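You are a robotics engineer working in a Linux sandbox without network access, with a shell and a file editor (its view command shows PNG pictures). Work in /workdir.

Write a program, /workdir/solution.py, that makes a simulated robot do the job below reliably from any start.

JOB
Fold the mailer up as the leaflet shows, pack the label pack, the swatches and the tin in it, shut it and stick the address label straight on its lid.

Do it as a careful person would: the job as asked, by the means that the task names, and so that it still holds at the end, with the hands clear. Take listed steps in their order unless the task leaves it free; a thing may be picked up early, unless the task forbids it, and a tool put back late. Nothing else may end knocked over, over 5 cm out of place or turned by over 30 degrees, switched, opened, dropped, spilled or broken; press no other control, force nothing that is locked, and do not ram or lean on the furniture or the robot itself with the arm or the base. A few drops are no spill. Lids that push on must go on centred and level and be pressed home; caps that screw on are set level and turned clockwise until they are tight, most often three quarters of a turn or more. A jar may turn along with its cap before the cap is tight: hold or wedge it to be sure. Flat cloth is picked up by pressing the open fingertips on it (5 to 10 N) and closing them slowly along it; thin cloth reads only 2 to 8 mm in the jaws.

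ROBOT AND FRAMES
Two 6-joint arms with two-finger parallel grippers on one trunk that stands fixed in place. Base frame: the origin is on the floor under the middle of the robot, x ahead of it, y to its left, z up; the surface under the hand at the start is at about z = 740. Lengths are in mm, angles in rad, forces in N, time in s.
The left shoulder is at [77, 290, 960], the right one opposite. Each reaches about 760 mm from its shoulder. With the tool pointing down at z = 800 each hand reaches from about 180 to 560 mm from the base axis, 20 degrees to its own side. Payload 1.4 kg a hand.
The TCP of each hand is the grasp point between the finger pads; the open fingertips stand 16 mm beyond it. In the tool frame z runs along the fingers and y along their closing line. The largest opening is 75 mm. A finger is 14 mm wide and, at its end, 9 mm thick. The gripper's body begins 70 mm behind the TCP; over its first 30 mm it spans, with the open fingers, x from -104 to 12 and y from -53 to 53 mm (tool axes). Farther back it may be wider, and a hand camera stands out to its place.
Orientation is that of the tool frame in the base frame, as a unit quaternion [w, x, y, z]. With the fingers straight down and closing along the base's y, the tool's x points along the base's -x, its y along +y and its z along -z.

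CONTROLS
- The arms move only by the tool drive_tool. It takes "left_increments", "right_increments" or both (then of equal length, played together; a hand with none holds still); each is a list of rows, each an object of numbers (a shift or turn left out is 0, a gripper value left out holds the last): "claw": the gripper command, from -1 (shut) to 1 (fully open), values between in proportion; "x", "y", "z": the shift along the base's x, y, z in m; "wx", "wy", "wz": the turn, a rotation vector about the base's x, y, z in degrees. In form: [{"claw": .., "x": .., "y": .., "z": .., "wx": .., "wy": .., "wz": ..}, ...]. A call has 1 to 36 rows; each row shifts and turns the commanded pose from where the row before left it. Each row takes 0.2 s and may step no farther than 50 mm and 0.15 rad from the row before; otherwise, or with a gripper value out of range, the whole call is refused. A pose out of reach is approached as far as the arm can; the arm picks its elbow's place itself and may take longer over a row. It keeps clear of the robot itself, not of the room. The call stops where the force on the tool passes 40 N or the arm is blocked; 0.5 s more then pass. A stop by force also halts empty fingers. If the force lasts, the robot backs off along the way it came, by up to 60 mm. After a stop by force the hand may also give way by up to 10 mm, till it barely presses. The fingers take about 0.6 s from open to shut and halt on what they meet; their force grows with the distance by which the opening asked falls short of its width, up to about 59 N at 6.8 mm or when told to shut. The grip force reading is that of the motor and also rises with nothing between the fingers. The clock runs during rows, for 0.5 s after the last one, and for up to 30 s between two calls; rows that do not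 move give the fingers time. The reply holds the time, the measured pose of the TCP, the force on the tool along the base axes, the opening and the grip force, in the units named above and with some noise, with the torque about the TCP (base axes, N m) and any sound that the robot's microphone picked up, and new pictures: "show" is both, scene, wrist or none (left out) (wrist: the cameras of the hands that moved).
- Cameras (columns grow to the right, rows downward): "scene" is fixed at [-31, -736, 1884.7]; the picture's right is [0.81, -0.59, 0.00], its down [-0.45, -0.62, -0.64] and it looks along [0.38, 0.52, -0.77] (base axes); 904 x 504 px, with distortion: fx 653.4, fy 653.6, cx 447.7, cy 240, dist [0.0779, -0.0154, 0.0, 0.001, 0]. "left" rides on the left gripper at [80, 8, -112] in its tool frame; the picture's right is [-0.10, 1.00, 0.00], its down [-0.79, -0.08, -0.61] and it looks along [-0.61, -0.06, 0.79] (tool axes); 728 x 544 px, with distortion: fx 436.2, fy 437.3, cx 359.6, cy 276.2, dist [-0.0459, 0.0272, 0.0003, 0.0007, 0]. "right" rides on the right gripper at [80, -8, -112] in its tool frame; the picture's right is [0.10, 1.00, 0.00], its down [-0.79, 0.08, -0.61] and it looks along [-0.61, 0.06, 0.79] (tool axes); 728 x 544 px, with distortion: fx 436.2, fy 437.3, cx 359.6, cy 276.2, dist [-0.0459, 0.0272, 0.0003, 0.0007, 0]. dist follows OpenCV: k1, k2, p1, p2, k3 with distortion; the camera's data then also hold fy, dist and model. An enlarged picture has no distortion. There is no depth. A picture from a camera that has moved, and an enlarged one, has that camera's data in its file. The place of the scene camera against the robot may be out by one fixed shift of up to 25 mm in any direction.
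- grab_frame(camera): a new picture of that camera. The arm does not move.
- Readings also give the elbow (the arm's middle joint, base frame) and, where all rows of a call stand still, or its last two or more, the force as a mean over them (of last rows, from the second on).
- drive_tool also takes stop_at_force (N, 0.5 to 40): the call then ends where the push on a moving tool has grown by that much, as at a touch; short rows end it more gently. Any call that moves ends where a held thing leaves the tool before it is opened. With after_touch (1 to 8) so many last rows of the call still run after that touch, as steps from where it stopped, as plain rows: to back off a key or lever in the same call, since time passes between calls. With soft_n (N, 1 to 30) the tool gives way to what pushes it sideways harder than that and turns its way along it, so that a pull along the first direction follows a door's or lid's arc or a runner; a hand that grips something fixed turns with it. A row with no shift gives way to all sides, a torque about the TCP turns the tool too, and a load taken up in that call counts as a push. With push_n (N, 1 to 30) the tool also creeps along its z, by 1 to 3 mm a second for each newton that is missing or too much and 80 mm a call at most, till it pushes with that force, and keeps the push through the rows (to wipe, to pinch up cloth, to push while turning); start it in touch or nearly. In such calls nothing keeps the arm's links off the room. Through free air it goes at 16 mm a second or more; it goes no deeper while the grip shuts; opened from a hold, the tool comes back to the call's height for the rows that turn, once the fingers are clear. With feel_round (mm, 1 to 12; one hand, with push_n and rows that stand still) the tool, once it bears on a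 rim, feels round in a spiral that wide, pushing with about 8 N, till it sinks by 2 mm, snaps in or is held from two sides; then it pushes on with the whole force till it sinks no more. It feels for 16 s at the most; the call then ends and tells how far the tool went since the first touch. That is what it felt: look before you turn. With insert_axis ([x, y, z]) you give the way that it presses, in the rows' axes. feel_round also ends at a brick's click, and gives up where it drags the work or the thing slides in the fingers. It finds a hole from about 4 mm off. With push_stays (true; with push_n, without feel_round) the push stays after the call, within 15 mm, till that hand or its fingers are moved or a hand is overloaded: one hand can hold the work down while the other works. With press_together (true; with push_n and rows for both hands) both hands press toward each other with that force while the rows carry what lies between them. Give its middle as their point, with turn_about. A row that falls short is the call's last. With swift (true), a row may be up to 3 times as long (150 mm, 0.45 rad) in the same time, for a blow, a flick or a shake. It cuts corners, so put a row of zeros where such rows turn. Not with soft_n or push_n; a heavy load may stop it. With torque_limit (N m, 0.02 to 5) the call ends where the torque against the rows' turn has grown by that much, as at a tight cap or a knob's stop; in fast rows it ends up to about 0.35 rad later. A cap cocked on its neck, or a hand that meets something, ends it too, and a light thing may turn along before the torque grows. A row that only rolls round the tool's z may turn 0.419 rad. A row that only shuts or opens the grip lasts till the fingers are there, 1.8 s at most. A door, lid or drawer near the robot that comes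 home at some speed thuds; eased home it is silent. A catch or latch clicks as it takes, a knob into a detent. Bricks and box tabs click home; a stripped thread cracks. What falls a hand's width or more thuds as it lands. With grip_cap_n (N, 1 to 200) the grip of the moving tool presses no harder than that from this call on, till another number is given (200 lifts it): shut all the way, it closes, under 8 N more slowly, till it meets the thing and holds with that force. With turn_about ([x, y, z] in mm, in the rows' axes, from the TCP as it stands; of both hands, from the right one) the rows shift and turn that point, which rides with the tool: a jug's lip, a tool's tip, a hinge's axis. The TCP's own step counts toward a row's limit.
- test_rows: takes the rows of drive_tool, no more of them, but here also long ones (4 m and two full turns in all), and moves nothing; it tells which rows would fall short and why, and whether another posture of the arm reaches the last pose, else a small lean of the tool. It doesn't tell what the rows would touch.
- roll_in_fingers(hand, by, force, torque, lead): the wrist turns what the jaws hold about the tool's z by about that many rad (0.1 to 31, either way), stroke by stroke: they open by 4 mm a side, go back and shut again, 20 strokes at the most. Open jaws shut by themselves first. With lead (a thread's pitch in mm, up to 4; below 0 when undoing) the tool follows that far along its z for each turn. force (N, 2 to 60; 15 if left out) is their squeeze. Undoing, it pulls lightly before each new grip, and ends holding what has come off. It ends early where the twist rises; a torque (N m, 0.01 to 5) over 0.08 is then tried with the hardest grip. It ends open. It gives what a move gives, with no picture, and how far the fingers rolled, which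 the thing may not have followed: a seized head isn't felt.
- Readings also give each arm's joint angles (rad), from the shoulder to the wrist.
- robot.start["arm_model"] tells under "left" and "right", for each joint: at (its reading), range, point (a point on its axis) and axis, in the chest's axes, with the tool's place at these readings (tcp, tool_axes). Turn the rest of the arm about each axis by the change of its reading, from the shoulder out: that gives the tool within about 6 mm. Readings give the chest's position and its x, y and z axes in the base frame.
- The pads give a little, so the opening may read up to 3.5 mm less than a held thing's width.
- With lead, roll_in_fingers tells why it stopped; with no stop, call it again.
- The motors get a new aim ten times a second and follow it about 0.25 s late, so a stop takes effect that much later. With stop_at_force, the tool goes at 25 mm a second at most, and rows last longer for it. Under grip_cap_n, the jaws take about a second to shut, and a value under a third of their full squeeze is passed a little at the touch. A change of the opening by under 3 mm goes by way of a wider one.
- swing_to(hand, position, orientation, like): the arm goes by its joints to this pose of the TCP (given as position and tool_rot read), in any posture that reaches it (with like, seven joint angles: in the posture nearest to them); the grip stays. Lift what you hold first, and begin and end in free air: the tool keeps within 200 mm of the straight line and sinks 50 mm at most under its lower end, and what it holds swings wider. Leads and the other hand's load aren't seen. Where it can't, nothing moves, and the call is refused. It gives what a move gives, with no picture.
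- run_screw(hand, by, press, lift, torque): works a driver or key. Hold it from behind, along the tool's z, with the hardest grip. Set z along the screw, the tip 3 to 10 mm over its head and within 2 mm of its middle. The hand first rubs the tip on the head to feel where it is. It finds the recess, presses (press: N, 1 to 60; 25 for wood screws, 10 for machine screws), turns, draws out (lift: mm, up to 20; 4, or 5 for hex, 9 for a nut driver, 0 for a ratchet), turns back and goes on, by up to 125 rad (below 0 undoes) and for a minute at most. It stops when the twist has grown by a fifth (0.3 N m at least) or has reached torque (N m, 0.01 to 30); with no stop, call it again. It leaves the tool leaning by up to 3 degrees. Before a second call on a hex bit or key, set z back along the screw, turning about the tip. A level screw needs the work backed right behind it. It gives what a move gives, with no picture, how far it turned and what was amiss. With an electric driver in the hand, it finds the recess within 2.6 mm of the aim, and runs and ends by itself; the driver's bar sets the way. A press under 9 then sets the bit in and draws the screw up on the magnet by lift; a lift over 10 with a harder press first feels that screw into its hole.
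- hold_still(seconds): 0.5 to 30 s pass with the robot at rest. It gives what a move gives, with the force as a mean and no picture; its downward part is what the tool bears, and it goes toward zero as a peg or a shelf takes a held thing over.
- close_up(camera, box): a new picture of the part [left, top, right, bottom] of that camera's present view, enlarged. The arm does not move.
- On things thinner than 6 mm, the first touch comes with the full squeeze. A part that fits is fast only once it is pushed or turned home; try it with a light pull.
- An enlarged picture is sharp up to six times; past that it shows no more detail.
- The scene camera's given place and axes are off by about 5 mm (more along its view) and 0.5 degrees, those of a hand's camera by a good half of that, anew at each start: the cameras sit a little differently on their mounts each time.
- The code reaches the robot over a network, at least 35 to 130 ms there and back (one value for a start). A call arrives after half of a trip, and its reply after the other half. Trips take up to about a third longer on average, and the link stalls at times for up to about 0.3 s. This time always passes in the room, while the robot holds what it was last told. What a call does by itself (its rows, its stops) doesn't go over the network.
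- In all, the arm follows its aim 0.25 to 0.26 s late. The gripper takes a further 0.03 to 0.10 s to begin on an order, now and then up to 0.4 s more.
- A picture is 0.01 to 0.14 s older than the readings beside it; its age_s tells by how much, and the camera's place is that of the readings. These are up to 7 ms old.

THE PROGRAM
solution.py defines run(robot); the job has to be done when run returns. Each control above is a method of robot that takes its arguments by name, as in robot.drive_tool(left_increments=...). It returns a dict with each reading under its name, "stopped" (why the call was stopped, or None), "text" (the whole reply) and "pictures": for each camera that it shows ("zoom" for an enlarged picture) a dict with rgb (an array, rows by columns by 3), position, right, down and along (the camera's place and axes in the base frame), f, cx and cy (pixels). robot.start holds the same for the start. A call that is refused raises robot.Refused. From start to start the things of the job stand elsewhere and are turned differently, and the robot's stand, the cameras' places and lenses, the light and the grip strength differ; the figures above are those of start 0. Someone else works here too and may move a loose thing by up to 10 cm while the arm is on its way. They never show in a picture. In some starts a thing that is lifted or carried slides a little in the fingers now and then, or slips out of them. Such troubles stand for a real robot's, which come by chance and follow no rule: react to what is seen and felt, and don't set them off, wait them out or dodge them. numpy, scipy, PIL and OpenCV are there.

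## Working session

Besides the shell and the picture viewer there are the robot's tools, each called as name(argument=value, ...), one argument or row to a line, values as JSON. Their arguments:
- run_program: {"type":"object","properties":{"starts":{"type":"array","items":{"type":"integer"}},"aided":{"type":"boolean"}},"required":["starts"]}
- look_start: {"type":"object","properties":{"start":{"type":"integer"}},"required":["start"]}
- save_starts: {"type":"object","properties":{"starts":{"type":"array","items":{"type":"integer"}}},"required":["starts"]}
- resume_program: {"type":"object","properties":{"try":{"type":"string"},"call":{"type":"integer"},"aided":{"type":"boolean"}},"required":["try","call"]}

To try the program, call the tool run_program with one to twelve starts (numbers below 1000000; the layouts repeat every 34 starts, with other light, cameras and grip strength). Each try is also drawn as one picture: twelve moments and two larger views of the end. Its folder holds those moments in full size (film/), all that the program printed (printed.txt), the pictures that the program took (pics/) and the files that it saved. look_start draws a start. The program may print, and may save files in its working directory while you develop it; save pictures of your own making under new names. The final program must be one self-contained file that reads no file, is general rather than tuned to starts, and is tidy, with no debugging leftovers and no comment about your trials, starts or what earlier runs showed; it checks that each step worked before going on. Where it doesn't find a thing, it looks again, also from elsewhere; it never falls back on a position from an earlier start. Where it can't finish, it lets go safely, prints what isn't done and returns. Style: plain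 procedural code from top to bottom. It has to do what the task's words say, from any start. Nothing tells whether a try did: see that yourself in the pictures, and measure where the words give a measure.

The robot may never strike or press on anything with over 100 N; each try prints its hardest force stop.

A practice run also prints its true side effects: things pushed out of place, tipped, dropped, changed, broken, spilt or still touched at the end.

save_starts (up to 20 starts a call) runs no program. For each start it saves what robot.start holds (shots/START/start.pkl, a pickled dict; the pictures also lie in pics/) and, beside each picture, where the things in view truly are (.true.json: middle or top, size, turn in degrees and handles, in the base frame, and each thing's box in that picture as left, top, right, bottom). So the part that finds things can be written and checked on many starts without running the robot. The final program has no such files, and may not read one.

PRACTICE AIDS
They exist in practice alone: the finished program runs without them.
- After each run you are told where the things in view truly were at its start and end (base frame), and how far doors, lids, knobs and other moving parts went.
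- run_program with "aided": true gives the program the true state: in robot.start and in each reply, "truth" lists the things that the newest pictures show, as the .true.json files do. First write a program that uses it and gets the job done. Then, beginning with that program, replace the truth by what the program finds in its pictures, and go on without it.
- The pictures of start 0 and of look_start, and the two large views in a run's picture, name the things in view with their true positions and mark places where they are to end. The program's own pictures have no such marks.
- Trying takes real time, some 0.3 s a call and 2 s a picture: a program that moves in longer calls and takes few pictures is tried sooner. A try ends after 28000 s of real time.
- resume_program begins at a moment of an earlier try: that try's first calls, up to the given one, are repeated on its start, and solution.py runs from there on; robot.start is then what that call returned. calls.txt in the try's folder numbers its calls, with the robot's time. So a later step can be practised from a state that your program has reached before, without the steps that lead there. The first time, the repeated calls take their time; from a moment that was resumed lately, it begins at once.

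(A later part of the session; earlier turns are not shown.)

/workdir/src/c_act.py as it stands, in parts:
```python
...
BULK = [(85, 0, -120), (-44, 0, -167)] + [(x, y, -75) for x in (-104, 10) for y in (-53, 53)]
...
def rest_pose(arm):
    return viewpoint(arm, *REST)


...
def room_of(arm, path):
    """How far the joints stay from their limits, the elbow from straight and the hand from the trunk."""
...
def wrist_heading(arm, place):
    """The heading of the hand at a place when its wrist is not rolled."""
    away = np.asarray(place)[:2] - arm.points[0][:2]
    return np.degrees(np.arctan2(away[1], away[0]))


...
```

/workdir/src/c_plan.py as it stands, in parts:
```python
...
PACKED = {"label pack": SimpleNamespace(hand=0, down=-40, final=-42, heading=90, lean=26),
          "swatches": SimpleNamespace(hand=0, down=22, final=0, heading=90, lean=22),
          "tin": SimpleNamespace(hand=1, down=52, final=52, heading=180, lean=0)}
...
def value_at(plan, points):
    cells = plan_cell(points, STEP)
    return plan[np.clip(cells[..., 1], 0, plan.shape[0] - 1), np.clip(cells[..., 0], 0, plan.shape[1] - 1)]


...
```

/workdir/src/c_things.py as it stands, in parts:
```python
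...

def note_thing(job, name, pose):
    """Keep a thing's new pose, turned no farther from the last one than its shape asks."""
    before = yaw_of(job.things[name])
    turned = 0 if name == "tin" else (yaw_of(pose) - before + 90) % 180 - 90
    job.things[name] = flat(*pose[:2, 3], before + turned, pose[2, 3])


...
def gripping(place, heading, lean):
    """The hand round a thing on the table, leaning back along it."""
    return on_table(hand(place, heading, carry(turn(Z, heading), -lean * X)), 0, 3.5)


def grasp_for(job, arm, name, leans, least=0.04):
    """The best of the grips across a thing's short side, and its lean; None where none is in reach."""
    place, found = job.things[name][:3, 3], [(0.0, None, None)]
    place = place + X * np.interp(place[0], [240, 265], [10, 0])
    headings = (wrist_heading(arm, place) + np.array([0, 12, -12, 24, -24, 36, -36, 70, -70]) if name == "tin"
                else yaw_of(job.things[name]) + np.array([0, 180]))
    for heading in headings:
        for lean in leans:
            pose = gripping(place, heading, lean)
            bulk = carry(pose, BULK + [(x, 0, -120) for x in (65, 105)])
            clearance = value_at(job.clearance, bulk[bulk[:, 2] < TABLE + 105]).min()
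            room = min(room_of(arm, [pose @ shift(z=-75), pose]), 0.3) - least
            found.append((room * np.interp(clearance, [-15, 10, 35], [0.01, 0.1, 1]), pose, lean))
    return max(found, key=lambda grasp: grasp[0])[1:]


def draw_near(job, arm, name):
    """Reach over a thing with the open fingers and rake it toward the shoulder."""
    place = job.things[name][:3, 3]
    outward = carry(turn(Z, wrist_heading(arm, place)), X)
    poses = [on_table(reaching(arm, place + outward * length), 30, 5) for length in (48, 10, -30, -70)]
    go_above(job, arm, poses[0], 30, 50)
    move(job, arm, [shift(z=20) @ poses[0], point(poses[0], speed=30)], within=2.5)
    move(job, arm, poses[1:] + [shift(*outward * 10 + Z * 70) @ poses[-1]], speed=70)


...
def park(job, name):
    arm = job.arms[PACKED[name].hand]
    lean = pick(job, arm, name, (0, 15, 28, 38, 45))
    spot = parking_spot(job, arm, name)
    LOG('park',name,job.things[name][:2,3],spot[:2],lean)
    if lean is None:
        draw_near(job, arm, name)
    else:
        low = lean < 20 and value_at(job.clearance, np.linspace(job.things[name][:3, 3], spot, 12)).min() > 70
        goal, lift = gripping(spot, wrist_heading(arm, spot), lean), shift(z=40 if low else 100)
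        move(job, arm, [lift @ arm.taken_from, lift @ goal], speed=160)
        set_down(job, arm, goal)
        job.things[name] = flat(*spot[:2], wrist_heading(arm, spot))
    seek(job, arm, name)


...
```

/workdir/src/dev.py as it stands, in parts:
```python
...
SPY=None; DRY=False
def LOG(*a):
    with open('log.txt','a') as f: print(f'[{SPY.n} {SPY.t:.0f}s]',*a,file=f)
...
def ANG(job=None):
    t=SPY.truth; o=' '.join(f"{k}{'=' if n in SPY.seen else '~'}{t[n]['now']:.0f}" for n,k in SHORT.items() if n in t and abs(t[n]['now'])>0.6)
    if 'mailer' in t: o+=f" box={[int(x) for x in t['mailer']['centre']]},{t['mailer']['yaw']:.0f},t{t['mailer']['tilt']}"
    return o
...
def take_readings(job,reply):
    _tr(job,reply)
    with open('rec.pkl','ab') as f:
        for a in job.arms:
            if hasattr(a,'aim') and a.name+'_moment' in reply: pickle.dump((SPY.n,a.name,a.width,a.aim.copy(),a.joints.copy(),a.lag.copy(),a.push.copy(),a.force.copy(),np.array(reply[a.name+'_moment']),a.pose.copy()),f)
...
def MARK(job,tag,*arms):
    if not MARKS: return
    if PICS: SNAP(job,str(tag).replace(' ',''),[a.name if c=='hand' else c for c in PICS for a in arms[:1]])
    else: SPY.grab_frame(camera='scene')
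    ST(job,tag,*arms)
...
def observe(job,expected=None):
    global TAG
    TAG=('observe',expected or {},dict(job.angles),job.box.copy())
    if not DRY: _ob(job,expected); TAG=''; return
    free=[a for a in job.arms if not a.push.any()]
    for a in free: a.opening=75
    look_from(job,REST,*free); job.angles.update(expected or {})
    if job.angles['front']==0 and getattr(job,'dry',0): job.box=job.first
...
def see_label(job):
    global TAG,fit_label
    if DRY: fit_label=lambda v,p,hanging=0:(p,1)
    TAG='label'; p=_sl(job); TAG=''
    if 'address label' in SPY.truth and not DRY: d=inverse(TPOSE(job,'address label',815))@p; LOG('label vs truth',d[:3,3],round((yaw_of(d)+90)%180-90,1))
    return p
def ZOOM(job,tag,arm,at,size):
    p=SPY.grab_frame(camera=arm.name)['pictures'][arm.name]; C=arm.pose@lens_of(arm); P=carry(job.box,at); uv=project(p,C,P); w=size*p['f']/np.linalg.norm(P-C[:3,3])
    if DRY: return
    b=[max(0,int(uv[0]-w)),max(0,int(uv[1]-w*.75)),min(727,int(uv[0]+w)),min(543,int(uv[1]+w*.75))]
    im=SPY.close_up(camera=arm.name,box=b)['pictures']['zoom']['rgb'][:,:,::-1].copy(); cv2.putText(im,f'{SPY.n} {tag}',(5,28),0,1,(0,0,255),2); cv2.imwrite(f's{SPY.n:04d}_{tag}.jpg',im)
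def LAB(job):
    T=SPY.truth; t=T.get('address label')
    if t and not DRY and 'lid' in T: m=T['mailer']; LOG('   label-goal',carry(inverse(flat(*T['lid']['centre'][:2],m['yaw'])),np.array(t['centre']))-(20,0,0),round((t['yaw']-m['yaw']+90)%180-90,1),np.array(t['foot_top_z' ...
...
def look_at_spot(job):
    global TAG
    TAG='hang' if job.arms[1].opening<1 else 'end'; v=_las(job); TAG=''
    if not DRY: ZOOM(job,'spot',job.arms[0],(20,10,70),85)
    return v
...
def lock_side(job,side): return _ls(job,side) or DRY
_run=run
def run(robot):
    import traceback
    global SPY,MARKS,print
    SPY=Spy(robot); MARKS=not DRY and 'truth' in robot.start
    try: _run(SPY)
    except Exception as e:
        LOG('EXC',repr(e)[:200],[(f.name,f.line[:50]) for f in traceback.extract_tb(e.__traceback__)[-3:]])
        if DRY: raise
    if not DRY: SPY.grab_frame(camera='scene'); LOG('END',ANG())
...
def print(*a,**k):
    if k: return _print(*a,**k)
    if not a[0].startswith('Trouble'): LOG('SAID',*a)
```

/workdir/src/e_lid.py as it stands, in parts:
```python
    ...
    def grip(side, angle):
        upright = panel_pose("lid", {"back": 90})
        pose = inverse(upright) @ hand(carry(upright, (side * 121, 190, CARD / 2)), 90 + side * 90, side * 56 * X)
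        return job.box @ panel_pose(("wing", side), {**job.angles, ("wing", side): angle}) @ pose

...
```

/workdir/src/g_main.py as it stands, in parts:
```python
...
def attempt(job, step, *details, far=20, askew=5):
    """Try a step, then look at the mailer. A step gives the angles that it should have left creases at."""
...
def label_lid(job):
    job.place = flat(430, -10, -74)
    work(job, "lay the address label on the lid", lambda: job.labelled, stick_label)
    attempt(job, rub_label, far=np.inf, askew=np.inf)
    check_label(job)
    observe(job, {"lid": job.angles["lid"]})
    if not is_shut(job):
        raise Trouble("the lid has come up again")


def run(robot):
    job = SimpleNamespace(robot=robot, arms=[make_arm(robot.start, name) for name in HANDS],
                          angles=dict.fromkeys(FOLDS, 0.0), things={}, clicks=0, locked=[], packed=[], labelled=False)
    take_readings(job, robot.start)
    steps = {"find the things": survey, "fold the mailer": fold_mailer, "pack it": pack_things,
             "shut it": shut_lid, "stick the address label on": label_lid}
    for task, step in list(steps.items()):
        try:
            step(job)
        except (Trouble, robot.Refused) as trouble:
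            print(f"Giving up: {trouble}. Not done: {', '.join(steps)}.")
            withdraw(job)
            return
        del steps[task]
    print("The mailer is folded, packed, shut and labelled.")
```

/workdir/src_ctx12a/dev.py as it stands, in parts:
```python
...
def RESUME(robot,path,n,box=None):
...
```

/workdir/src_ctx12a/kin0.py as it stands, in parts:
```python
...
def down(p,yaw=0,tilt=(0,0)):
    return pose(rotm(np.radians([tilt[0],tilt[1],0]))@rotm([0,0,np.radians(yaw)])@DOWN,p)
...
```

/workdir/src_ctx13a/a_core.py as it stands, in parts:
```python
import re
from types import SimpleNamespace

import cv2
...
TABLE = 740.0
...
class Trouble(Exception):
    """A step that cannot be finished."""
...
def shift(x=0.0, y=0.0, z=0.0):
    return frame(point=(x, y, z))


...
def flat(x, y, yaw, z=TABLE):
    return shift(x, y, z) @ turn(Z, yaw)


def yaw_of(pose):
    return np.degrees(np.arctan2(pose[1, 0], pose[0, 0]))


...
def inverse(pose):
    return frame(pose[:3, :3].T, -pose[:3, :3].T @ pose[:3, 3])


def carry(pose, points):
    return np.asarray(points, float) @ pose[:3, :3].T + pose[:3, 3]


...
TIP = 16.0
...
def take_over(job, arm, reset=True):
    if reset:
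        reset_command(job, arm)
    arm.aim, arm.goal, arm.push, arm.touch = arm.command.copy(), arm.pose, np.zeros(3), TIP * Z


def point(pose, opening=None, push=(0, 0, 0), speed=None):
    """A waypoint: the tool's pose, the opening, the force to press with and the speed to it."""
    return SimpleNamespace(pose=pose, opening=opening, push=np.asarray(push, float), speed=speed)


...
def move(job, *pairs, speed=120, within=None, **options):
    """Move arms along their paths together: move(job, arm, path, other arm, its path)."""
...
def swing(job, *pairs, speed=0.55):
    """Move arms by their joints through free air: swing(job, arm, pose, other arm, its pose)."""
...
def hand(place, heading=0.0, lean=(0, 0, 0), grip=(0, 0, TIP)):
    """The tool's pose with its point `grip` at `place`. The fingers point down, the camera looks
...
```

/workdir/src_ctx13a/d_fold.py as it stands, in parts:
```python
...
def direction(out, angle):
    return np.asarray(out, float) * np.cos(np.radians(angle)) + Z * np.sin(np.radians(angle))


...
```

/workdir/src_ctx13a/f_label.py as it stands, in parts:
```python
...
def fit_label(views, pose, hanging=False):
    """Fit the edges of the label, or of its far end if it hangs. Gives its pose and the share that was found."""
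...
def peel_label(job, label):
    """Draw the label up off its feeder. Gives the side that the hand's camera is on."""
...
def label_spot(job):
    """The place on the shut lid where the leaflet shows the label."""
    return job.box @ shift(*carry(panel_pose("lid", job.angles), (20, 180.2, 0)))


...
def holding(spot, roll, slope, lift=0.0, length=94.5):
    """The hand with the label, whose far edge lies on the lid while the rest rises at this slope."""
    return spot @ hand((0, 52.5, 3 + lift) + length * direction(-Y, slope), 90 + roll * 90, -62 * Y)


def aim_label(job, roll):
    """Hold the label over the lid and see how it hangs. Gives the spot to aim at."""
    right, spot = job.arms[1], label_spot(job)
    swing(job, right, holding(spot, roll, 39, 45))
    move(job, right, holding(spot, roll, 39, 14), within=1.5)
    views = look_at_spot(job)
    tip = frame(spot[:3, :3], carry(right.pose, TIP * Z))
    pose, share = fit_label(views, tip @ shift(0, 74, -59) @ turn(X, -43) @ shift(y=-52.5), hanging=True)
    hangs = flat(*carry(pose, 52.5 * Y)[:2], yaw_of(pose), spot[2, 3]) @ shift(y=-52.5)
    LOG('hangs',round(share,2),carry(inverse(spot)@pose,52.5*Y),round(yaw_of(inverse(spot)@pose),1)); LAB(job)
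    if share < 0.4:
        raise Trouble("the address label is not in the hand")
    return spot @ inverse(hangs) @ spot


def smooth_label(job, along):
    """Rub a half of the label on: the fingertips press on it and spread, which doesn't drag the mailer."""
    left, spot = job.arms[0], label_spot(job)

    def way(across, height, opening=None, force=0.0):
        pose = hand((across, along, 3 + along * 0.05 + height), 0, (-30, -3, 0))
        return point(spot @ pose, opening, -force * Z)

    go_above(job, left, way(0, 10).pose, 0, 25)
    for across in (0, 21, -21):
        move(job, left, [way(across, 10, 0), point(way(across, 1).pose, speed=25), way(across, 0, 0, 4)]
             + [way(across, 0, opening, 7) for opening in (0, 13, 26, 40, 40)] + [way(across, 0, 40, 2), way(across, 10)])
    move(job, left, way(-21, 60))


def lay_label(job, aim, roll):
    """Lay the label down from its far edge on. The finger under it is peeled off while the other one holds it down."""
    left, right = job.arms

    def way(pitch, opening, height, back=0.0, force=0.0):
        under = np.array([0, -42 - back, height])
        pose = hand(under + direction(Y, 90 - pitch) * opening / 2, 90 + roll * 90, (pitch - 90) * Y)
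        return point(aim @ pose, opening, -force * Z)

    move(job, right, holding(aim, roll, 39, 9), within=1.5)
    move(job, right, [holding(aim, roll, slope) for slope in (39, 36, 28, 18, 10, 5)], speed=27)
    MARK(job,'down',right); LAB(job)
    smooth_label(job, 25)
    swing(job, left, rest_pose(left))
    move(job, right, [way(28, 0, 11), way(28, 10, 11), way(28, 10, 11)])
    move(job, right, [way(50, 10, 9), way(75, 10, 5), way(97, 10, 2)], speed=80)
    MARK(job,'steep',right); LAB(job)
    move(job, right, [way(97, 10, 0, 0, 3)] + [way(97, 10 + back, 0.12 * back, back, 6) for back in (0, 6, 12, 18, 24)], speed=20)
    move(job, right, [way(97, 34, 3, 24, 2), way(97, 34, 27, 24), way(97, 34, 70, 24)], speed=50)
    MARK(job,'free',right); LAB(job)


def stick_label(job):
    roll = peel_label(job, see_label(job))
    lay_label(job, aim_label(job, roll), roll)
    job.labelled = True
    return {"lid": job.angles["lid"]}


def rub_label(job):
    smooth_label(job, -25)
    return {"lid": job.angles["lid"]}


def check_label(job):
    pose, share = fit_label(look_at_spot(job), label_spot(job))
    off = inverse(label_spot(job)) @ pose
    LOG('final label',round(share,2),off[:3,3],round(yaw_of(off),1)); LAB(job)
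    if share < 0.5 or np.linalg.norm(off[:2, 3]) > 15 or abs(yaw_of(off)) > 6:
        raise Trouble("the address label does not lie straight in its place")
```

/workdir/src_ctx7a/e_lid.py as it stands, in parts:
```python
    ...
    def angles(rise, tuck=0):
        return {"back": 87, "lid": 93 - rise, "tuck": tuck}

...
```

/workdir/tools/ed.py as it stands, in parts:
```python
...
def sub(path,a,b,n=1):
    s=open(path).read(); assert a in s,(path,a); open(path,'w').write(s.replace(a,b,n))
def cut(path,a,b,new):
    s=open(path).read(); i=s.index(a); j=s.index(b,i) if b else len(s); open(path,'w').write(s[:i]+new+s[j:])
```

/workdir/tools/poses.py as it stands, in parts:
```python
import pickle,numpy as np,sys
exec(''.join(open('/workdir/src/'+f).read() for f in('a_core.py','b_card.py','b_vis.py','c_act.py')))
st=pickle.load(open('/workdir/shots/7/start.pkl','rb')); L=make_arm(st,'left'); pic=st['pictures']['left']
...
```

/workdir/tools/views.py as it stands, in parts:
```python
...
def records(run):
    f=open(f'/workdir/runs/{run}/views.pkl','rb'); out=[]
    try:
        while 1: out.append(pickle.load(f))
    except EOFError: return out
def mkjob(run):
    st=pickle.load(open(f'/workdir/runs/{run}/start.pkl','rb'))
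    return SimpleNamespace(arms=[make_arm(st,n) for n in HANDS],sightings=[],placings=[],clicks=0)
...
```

```bash
cd /workdir; python3 - <<'P'
import cv2,numpy as np
fs=[f'runs/089_start12/{n}.jpg' for n in ('s0660_hang','s0674_down','s0701_open','s0706_steep','s0711_peeled')]+['runs/093_start9/s0656_spot.jpg']
ims=[cv2.resize(cv2.imread(f),(440,330),interpolation=cv2.INTER_AREA) for f in fs]
cv2.imwrite('v/a.png',np.vstack([np.hstack(ims[:3]),np.hstack(ims[3:])]))
P
```

```text
(no output)
```

View /workdir/v/a.png

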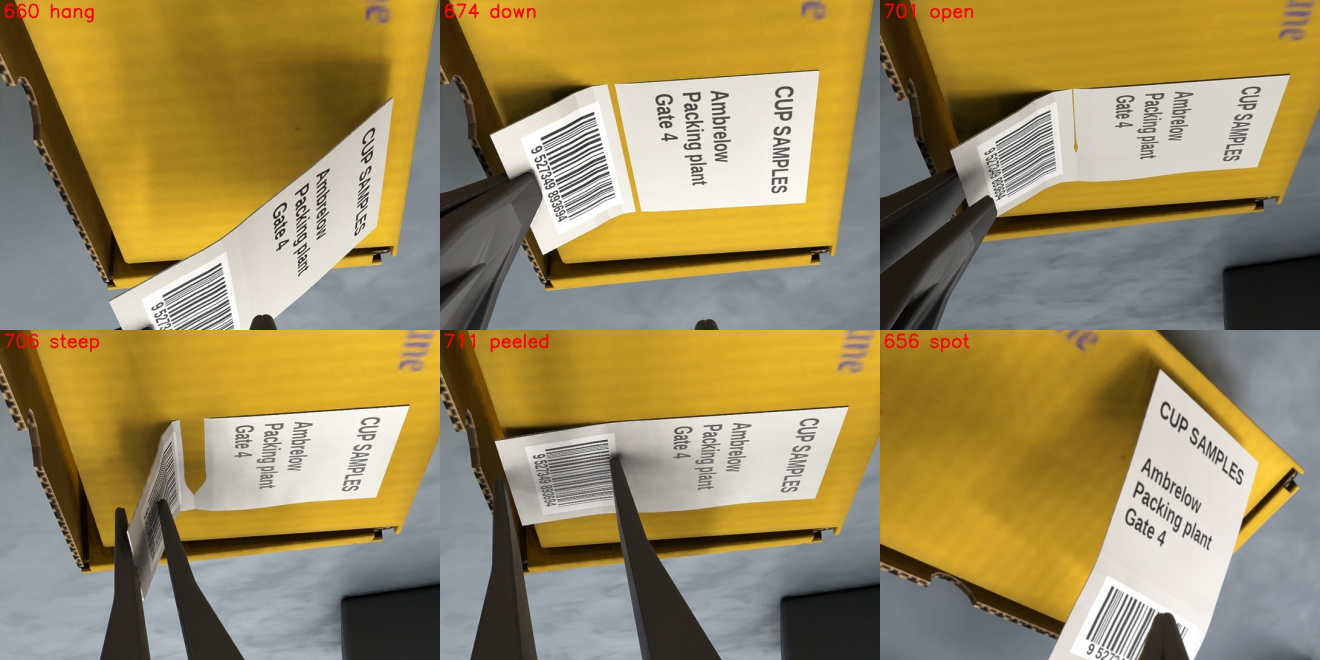

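```bash
cd /workdir; python3 -W ignore - <<'P'
exec(open('/workdir/tools/views.py').read())
np.set_printoptions(precision=2)
for s in (9,35,44,11,20):
    run=f'093_start{s}'; job=mkjob(run); a=job.arms[1]
    n=[int(l[1:].split()[0]) for l in open(f'runs/{run}/log.txt') if ' steep ' in l][0]
    f=open(f'runs/{run}/rec.pkl','rb'); box=[r for r in records(run) if r['n']<n][-1]['box']
    if s==9: print(a.limits.T)
    try:
        while 1:
            r=pickle.load(f)
            if r[1]=='right' and n-2<=r[0]<=n+1:
                P=inverse(box)@r[9]; w=r[2]; f1,f2=sorted((carry(P,(0,k*w/2,TIP)) for k in (-1,1)),key=lambda p:p[1])
                print(s,r[0],'q',r[4],'dq',(r[3]-r[4]),'pitch %.0f'%np.degrees(np.arctan2(-P[2,2],P[1,2])),'under',f1[1:].round(),'upper',f2[1:].round(),'F',(box[:3,:3].T@r[7]).round())
    except EOFError: pass
P
```

```text
[[-2.58 -1.54  0.03 -1.54  0.03 -2.06]
 [ 3.02  2.06  3.05  1.54  3.11  2.06]]
9 670 q [ 0.71  0.5   2.66 -1.09  1.97  1.8 ] dq [ 0.   -0.   -0.01  0.04 -0.   -0.01] pitch 27 under [-34.  82.] upper [-29.  90.] F [-1. -2. -1.]
9 671 q [0.52 0.78 1.28 1.06 1.54 1.82] dq [ 0.01  0.04  0.01  0.07  0.   -0.  ] pitch 90 under [-8. 88.] upper [ 2. 88.] F [ 1. -2.  6.]
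9 673 q [0.53 0.73 1.38 1.   1.53 1.82] dq [ 0.02  0.04 -0.    0.1   0.01  0.  ] pitch 90 under [-28.  84.] upper [ 5. 84.] F [ 3.  5. 10.]
35 743 q [ 0.7   0.5   2.65 -1.08  1.92  1.8 ] dq [-0.    0.01 -0.    0.02 -0.01 -0.01] pitch 27 under [-32.  84.] upper [-28.  92.] F [-0. -2. -0.]
35 744 q [0.51 0.79 1.27 1.09 1.48 1.82] dq [ 0.01  0.03  0.03  0.03  0.01 -0.01] pitch 92 under [-13.  88.] upper [-3. 88.] F [ 1. -2.  7.]
35 746 q [0.52 0.78 1.38 1.05 1.5  1.82] dq [ 0.01 -0.01 -0.    0.03 -0.01 -0.  ] pitch 96 under [-51.  67.] upper [-17.  63.] F [1. 4. 5.]
44 706 q [ 0.71  0.48  2.67 -1.04  1.96  1.83] dq [ 0.   -0.01 -0.01  0.02 -0.01 -0.01] pitch 28 under [-37.  80.] upper [-32.  89.] F [-0. -1. -1.]
44 707 q [0.54 0.8  1.3  1.15 1.56 1.83] dq [ 0.    0.01 -0.    0.02  0.    0.  ] pitch 96 under [-31.  79.] upper [-21.  78.] F [ 1. -3.  2.]
44 709 q [0.54 0.78 1.38 1.07 1.56 1.85] dq [ 0.01 -0.02 -0.01  0.05  0.   -0.  ] pitch 95 under [-50.  67.] upper [-16.  63.] F [-0.  3.  2.]
11 707 q [ 0.74  0.5   2.65 -0.99  2.03  1.88] dq [-0.01 -0.01 -0.01  0.01 -0.01 -0.01] pitch 28 under [-39.  76.] upper [-34.  85.] F [-1.  1. -2.]
11 708 q [0.53 0.79 1.31 1.15 1.54 1.89] dq [-0.    0.02 -0.01  0.02  0.    0.  ] pitch 95 under [-29.  78.] upper [-18.  77.] F [ 1. -3.  3.]
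11 710 q [0.54 0.77 1.4  1.07 1.54 1.91] dq [ 0.01 -0.   -0.01  0.06  0.   -0.01] pitch 95 under [-47.  66.] upper [-13.  63.] F [0. 5. 4.]
20 787 q [ 0.98  0.57  2.44 -0.81  2.23 -1.15] dq [-0.   -0.01 -0.01  0.01 -0.02 -0.01] pitch 28 under [-37.  76.] upper [-32.  84.] F [-0. -2. -2.]
20 788 q [ 0.72  0.92  1.07  1.23  1.55 -1.11] dq [-0.    0.02  0.01  0.01 -0.02 -0.01] pitch 95 under [-27.  79.] upper [-17.  78.] F [ 1. -3.  3.]
20 790 q [ 0.72  0.9   1.16  1.15  1.52 -1.11] dq [ 0.   -0.01  0.01  0.04  0.01  0.  ] pitch 95 under [-47.  66.] upper [-14.  63.] F [0. 5. 5.]
```

```bash
cd /workdir/src; python3 - <<'P'
exec(open('/workdir/tools/ed.py').read())
cut('f_label.py','''    for across in (0, 21, -21):
''','''def rub_label''','''    for across in (0, 21, -21):
        with suppress(Stopped):
            move(job, left, [way(across, 10, 0), point(way(across, 1).pose, speed=25), way(across, 0, 0, 4)]
                 + [way(across, 0, opening, 7) for opening in (0, 13, 26, 40, 40)] + [way(across, 0, 40, 2)])
        move(job, left, way(across, 10))
    move(job, left, way(-21, 60))


def free_finger(job, aim, roll):
    """The finger under the label's stiff end sticks to it. Pitch it upright while pressing on the lid,
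    then part the jaws, so that the other finger holds the label down."""
    right = job.arms[1]

    def way(pitch, opening, height, back=0.0, force=0.0):
        under = np.array([0, -42 - back, height])
        pose = hand(under + direction(Y, 90 - pitch) * opening / 2, 90 + roll * 90, (pitch - 90) * Y)
        return point(aim @ pose, opening, -force * Z)

    move(job, right, [way(28, 0, 11), way(28, 18, 11), way(28, 18, 11)])
    for force in (5, 8, 11):
        with suppress(Stopped):
            move(job, right, [way(32, 18, 7, 0, force / 2), way(40, 18, 5, 1, force)], speed=80)
            SIDE(job,'p40')
            move(job, right, [way(60, 18, 4, 3, force)], speed=80)
            SIDE(job,'p60')
            move(job, right, [way(80, 18, 2, 5, force), way(97, 18, 0, 6, force)], speed=80)
            SIDE(job,'steep')
            move(job, right, [way(97, 12 + back, 0.1 * back, back, force + 1) for back in (6, 12, 18, 24)], speed=20)
            SIDE(job,'peeled')
            if (right.pose[:3, 3] - way(97, 36, 0, 24).pose[:3, 3])[2] < 9:
                break
    move(job, right, [way(97, 36, 3, 24, 2), way(97, 36, 27, 24), way(97, 36, 70, 24)], speed=50)
    SIDE(job,'free'); LAB(job)


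def label_error(job):
    """How far the label lies from its place and how askew, or None if it isn't seen on the lid."""
    pose, share = fit_label(look_at_spot(job), label_spot(job))
    off = inverse(label_spot(job)) @ pose
    LOG('final label',round(share,2),off[:3,3],round(yaw_of(off),1)); LAB(job)
    return (np.linalg.norm(off[:2, 3]), abs(yaw_of(off))) if share > 0.45 else None


def stick_label(job):
    """Lay the label on the lid from its far edge on. If it has stayed on the finger before, it is still in the hand."""
    left, right = job.arms
    if job.roll is None:
        job.roll = peel_label(job, see_label(job))
    aim = aim_label(job, job.roll)
    if aim is None:
        job.roll = None
        raise Trouble("the address label is not in the hand")
    move(job, right, holding(aim, job.roll, 39, 9), within=1.5)
    move(job, right, [holding(aim, job.roll, slope) for slope in (39, 36, 28, 18, 10, 5)], speed=27)
    MARK(job,'down',right); LAB(job)
    smooth_label(job, 25)
    swing(job, left, rest_pose(left))
    free_finger(job, aim, job.roll)
    observe(job, {"lid": job.angles["lid"]})
    job.labelled = label_error(job) is not None


''')
cut('f_label.py','def check_label','''        raise Trouble("the address label does not lie straight in its place")''','@@@')
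s=open('f_label.py').read(); s=s[:s.index('@@@')].rstrip()+'\n'; open('f_label.py','w').write(s)
sub('f_label.py','''    """Hold the label over the lid and see how it hangs. Gives the spot to aim at."""
    right, spot = job.arms[1], label_spot(job)
''','''    """Hold the label over the lid and see how it hangs. Gives the spot to aim at, or None if no label hangs there."""
    right, spot = job.arms[1], label_spot(job)
    right.opening = 0
''')
sub('f_label.py','''    if share < 0.4:
        raise Trouble("the address label is not in the hand")
    return spot @ inverse(hangs) @ spot
''','''    return spot @ inverse(hangs) @ spot if share > 0.4 else None
''')
sub('a_core.py','import re\n','import re\nfrom contextlib import suppress\n')
sub('g_main.py','''lambda: job.labelled, stick_label)
    attempt(job, rub_label, far=np.inf, askew=np.inf)
    check_label(job)
    observe(job, {"lid": job.angles["lid"]})
''','''lambda: job.labelled, stick_label, tries=4)
    attempt(job, rub_label, far=np.inf, askew=np.inf)
    off, askew = label_error(job) or (np.inf, np.inf)
    observe(job, {"lid": job.angles["lid"]})
    if off > 15 or askew > 6:
        raise Trouble("the address label does not lie straight in its place")
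''')
sub('g_main.py','packed=[], labelled=False)','packed=[], roll=None,\n                          labelled=False)')
sub('dev.py','''_run=run
''','''SIDEVIEW=False; RESUME=None
def SIDE(job,tag):
    r=job.arms[1]; P=inverse(label_spot(job))@r.pose; f=sorted((carry(P,(0,k*r.width/2,TIP)) for k in (-1,1)),key=lambda p:p[1]+p[2])
    LOG(tag,'under',f[0],'upper',f[1],'F',job.box[:3,:3].T@r.force)
    if SIDEVIEW and not DRY:
        l=job.arms[0]; g=label_spot(job)@hand((0,-20,10),0,(-32,0,0),(0,0,215))
        if not np.allclose(g,l.goal): l.opening=75; swing(job,l,g)
        ZOOM(job,tag,l,(20,-22,76),55)
def resumed(robot):
    run,n=RESUME; job=SimpleNamespace(robot=robot,**pickle.load(open(f'/workdir/runs/{run}/job.pkl','rb'))); job.roll=None
    f=open(f'/workdir/runs/{run}/states.pkl','rb')
    try:
        while 1:
            r=pickle.load(f)
            if r[0]<=n: job.box,job.angles=r[3],r[4]
    except EOFError: pass
    job.locked=[1,-1]; job.packed=list(PACKED); take_readings(job,robot.start)
    for a in job.arms: take_over(job,a)
    observe(job,{'lid':job.angles['lid']}); LOG(ANG()); label_lid(job)
_run=run
''')
sub('dev.py','try: _run(SPY)','try: (resumed if RESUME else _run)(SPY)')
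sub('dev.py',"SIDEVIEW=False; RESUME=None","SIDEVIEW=True; RESUME=('093_start9',626)")
P
cd ..; sed -i 's/(LOG|MARK|CHECK|LAB)/(LOG|MARK|CHECK|LAB|SIDE)/' mk; sed -n '/def rub_label/,$p' src/f_label.py; sed -i "s/RESUME=('093_start9',626)/RESUME=None/" src/dev.py; ./mk; ./dr 9 30; sed -i "s/RESUME=None/RESUME=('093_start9',626)/" src/dev.py; ./mk
```

```text
def rub_label(job):
    smooth_label(job, -25)
    return {"lid": job.angles["lid"]}
# 9
# 30
[191 291s] !! fold_mailer/fold_front_ear/go_above hands 101  table 96 TRUNK right 14
[192 294s] !! fold_mailer/fold_front_ear hands 77  table 46 TRUNK right 11
[247 382s] !! fold_mailer/fold_side/roll_side/approach_edge hands 267  table 48 FEEDER right 11
[248 384s] !! fold_mailer/fold_side/roll_side hands 84  table 49 FEEDER right 9
```

resume_program(
  try="093_start9",
  call=626,
  aided=true,
)

```text
start 9: the program ran to its end; ended at 1072 s after 15 calls; force stops 1, the hardest at 40 N; side effects: none; picture: runs/094_start9/film.png
truly, at the start (base frame, mm): mailer middle [429.0, 29.0, 741.0], turned 113.0 degrees; label pack middle [491.0, 328.0, 748.0], turned 41.0 degrees; mailer inside top [425.0, 27.0, 743.0], turned 113.0 degrees; swatches middle [392.0, 389.0, 748.0], turned 68.0 degrees; tin middle [267.0, -252.0, 748.0], turned -166.0 degrees; address label middle [394.0, -382.0, 815.0], turned -94.0 degrees; mailer right wall top middle [366.0, 181.0, 741.0], turned to 0.0 degrees (shut 90.0, open 0.0); mailer right outer wall middle [379.0, 149.0, 741.0], turned to -0.0 degrees (shut 90.0, open 0.0); mailer right inner wall middle [353.0, 213.0, 741.0], turned to 0.0 degrees (shut 90.0, open 0.0); mailer right back ear middle [300.0, 106.0, 741.0], turned to 0.0 degrees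 (shut 90.0, open 0.0); mailer right front ear middle [465.0, 175.0, 741.0], turned to -0.0 degrees (shut 90.0, open 0.0); mailer lid middle [263.0, -40.0, 741.0], turned to -0.0 degrees (shut 90.0, open 0.0); mailer right lid wing middle [221.0, 62.0, 741.0], turned to 0.0 degrees (shut 90.0, open 0.0); mailer tuck flap middle [185.0, -73.0, 741.0], turned to -0.0 degrees (shut 90.0, open 0.0); mailer back wall middle [345.0, -6.0, 741.0], turned to -0.0 degrees (shut 90.0, open 0.0); mailer left lid wing middle [305.0, -142.0, 741.0], turned to 0.0 degrees (shut 90.0, open 0.0)
truly, at the end (base frame, mm): mailer middle [385.0, 86.0, 742.0], turned -91.0 degrees; label pack middle [377.0, 68.0, 751.0], turned 16.0 degrees; mailer inside top [389.0, 86.0, 743.0], turned -91.0 degrees; swatches middle [389.0, 14.0, 751.0], turned 18.0 degrees; tin middle [404.0, -41.0, 751.0], turned -180.0 degrees; address label middle [394.0, -382.0, 815.0], turned -94.0 degrees; mailer left front ear middle [313.0, 207.0, 769.0], turned to -17.4 degrees (shut 90.0, open 0.0); label feeder middle [425.0, -384.0, 777.0], turned -94.0 degrees; mailer left inner wall middle [388.0, 285.0, 742.0], turned to -0.1 degrees (shut 90.0, open 0.0); mailer left wall top middle [388.0, 251.0, 742.0], turned to 0.1 degrees (shut 90.0, open 0.0); mailer left outer wall middle [387.0, 216.0, 742.0], turned to 0.0 degrees (shut 90.0, open 0.0); mailer left back ear middle [476.0, 206.0, 742.0], turned to 0.5 degrees (shut 90.0, open 0.0); mailer front wall middle [319.0, 87.0, 772.0], turned to 76.0 degrees (shut 90.0, open 0.0); mailer right inner wall middle [382.0, -113.0, 742.0], turned to 0.3 degrees (shut 90.0, open 0.0); mailer right wall top middle [383.0, -79.0, 742.0], turned to 0.7 degrees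 (shut 90.0, open 0.0); mailer back wall middle [476.0, 84.0, 741.0], turned to -0.0 degrees (shut 90.0, open 0.0)
truly, parts that move: mailer right wall top turns from 90 (shut) to 0 (open) degrees: 0 at the start, -0.4 to 1.3 on the way, 0.7 at the end; mailer right outer wall turns from 90 (shut) to 0 (open) degrees: -0 at the start, -0.9 to 0.6 on the way, -0 at the end; mailer right inner wall turns from 90 (shut) to 0 (open) degrees: 0 at the start, 0 to 0.8 on the way, 0.3 at the end; mailer right back ear turns from 90 (shut) to 0 (open) degrees: 0 at the start, 0 to 0.6 on the way, 0.6 at the end; mailer right front ear turns from 90 (shut) to 0 (open) degrees: -0 at the start, -52 to 0.6 on the way, -21.9 at the end; mailer lid turns from 90 (shut) to 0 (open) degrees: -0 at the start, -0.1 to 0.1 on the way, 0 at the end; mailer right lid wing turns from 90 (shut) to 0 (open) degrees: 0 at the start, 0 to 0.6 on the way, 0.6 at the end; mailer tuck flap turns from 90 (shut) to 0 (open) degrees: -0 at the start, -0 to 0.4 on the way, 0.3 at the end
```

```bash
cd /workdir/src; python3 - <<'P'
exec(open('/workdir/tools/ed.py').read())
sub('dev.py',"RESUME=('093_start9',626)","RESUME=None")
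cut('dev.py',"        l=job.arms[0]; g=label_spot","def resumed","""        ZOOM(job,tag,r,(20,-25,72),48)
""")
P
cd ..; ./mk; python3 -c "import ast;ast.parse(open('solution.py').read())"; ./ov 093 | grep -v -E 'SEEK|survey' | cut -c1-140 | head -50
```

```text
## 9 (layout 9)
   [697 1145s] final label 0.0 [0. 0. 0.] -0.0
   [697 1145s] SAID Giving up: the address label does not lie straight in its place. Not done: stick the address label on.
   [700 1147s] END F=90 B=89 L=93 T=86 lP=80 lW=88 rP=79 rW=88 box=[331, -46, 741],-74,t0
    label-goal [227.5  -7.5 176. ] -44.0 [115. 236.]
## 11 (layout 11)
   [734 1194s] final label 0.82 [ 6.7 -3.6 -0.8] -0.6
   [738 1198s] SAID The mailer is folded, packed, shut and labelled.
   [739 1198s] END F=89 B=90 L=93 T=87 lP=79 lW~88 rP=78 rW=88 box=[415, -21, 741],-77,t0
    label-goal [ 6.3 -6.1 64. ] -1.0 [61. 66.]
## 16 (layout 16)
   [78 133s]  ~ right hand : row 11 (row 11: the arm would meet the robot's body; short by 19.0 mm and 0.0 rad)
   [80 135s] TROUBLE park ('tin',) it could not go on
   [733 1286s] final label 0.9 [10.6 -2.7 -0.7] -1.1
   [737 1291s] SAID The mailer is folded, packed, shut and labelled.
   [738 1291s] END F=90 B=88 L=94 T=85 lP=79 lW~88 rP=79 rW=88 box=[424, -9, 741],-75,t0
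    label-goal [10.  -3.9 64. ] -2.0 [61. 66.]
## 20 (layout 20)
   [60 98s]  ~ right hand : row 10 (row 10: the arm would meet the robot's body; short by 10.0 mm and 0.017 rad)
   [62 100s] TROUBLE park ('tin',) it could not go on
   [540 964s] inside label pack None
   [813 1364s] final label 0.91 [ 9. -1.5 1.5] -1.1
   [817 1368s] SAID The mailer is folded, packed, shut and labelled.
   [818 1368s] END F=89 B~85 L=97 T=83 lP=80 lW~89 rP=78 rW=88 box=[425, -13, 741],-73,t0
    label-goal [ 7.9 -4.4 64. ] -1.0 [61. 66.]
## 30 (layout 30)
   [120 206s] TROUBLE pinch_front () stopped in row 2 (right hand): 40 N (the readin
   [725 1182s] TROUBLE stick_label () stopped in row 6 (left hand): 40 N (the reading
   [824 1321s] TROUBLE stick_label () the address label could not be made out
   [908 1431s] TROUBLE stick_label () the address label could not be made out
   [914 1437s] SAID Giving up: could not lay the address label on the lid. Not done: stick the address label on.
   [917 1445s] END F=89 B~88 L=91 T=88 lP=79 lW=89 rP=81 rW=89 box=[431, -7, 741],-75,t0
    label-goal [ 7.9 -0.2 71. ] -1.0 [66. 76.]
## 35 (layout 1)
   [769 1297s] final label 0.82 [ 3.2 -2. -3. ] -1.3
   [773 1301s] SAID The mailer is folded, packed, shut and labelled.
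   [774 1301s] END F=90 B=88 L=94 T=85 lP=79 lW~88 rP=81 rW=89 box=[433, -9, 741],-73,t0
    label-goal [ 0.7 -4.2 64. ] -1.0 [61. 66.]
## 40 (layout 6)
   [689 1164s] final label 0.91 [ 2.2 -3.9 1.3] 0.5
   [693 1169s] SAID The mailer is folded, packed, shut and labelled.
   [694 1169s] END F=89 B~84 L=99 T=80 lP=77 lW~88 rP=79 rW=89 box=[447, 4, 741],-74,t0
    label-goal [ 2.8 -7.6 63. ] 0.0 [61. 66.]
## 44 (layout 10)
   [733 1265s] final label 0.99 [ 4.3 -8.6 -1.6] 0.5
   [737 1270s] SAID The mailer is folded, packed, shut and labelled.
   [738 1270s] END F=90 B=89 L=93 T=86 lP=77 lW~88 rP=79 rW=88 box=[416, -20, 741],-76,t0
    label-goal [ 4. -7. 64.] 0.0 [61. 66.]
```

```bash
cd /workdir/src; python3 - <<'P'
exec(open('/workdir/tools/ed.py').read())
cut('c_things.py','def grasp_for','def draw_near','''def worth_of(job, arm, pose, least=0.04):
    """How freely the arm reaches a grip on the table, and how clear of the fixed things it stays."""
    bulk = carry(pose, BULK + [(x, 0, -120) for x in (65, 105)])
    clearance = value_at(job.clearance, bulk[bulk[:, 2] < TABLE + 105]).min()
    room = min(room_of(arm, [pose @ shift(z=-75), pose]), 0.3) - least
    return room * np.interp(clearance, [-15, 10, 35], [0.01, 0.1, 1]) if room > 0 else room


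def grasp_for(job, arm, name, leans, least=0.04):
    """The best of the grips across a thing's short side, and its lean; None where none is in reach."""
    place = job.things[name][:3, 3]
    place = place + X * np.interp(place[0], [240, 265], [10, 0])
    headings = wrist_heading(arm, place) + TURNS if name == "tin" else yaw_of(job.things[name]) + np.array([0, 180])
    grips = [(gripping(place, heading, lean), lean) for heading in headings for lean in leans]
    pose, lean = max(grips, key=lambda grip: worth_of(job, arm, grip[0], least))
    return (pose, lean) if worth_of(job, arm, pose, least) > 0 else (None, None)


''')
sub('c_things.py','''        goal, lift = gripping(spot, wrist_heading(arm, spot), lean), shift(z=40 if low else 100)
''','''        heading = max(wrist_heading(arm, spot) + TURNS, key=lambda way: worth_of(job, arm, gripping(spot, way, lean)))
        goal, lift = gripping(spot, heading, lean), shift(z=40 if low else 100)
''')
sub('c_things.py','flat(*spot[:2], wrist_heading(arm, spot))','flat(*spot[:2], heading)')
sub('c_things.py','''def note_thing''','''TURNS = np.array([0, 12, -12, 24, -24, 36, -36, 52, -52, 70, -70])


def note_thing''')
sub('f_label.py','''    return spot @ inverse(hangs) @ spot if''','''    return spot @ shift(-4, 4.5) @ inverse(hangs) @ spot if''')
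sub('f_label.py','''Gives the spot to aim at, or None if no label hangs there."""''','''Gives the spot to aim at, allowing for the
    label's drift as it goes down, or None if no label hangs there."""''')
P
cd ..; ./mk; cp runs/093_start20/job.pkl v/job20.pkl; ./dr 16 20
```

```text
# 16
# 20
[11 10s] !! fold_mailer/park hands 327  table 88 LIMIT right j3 0.05
```

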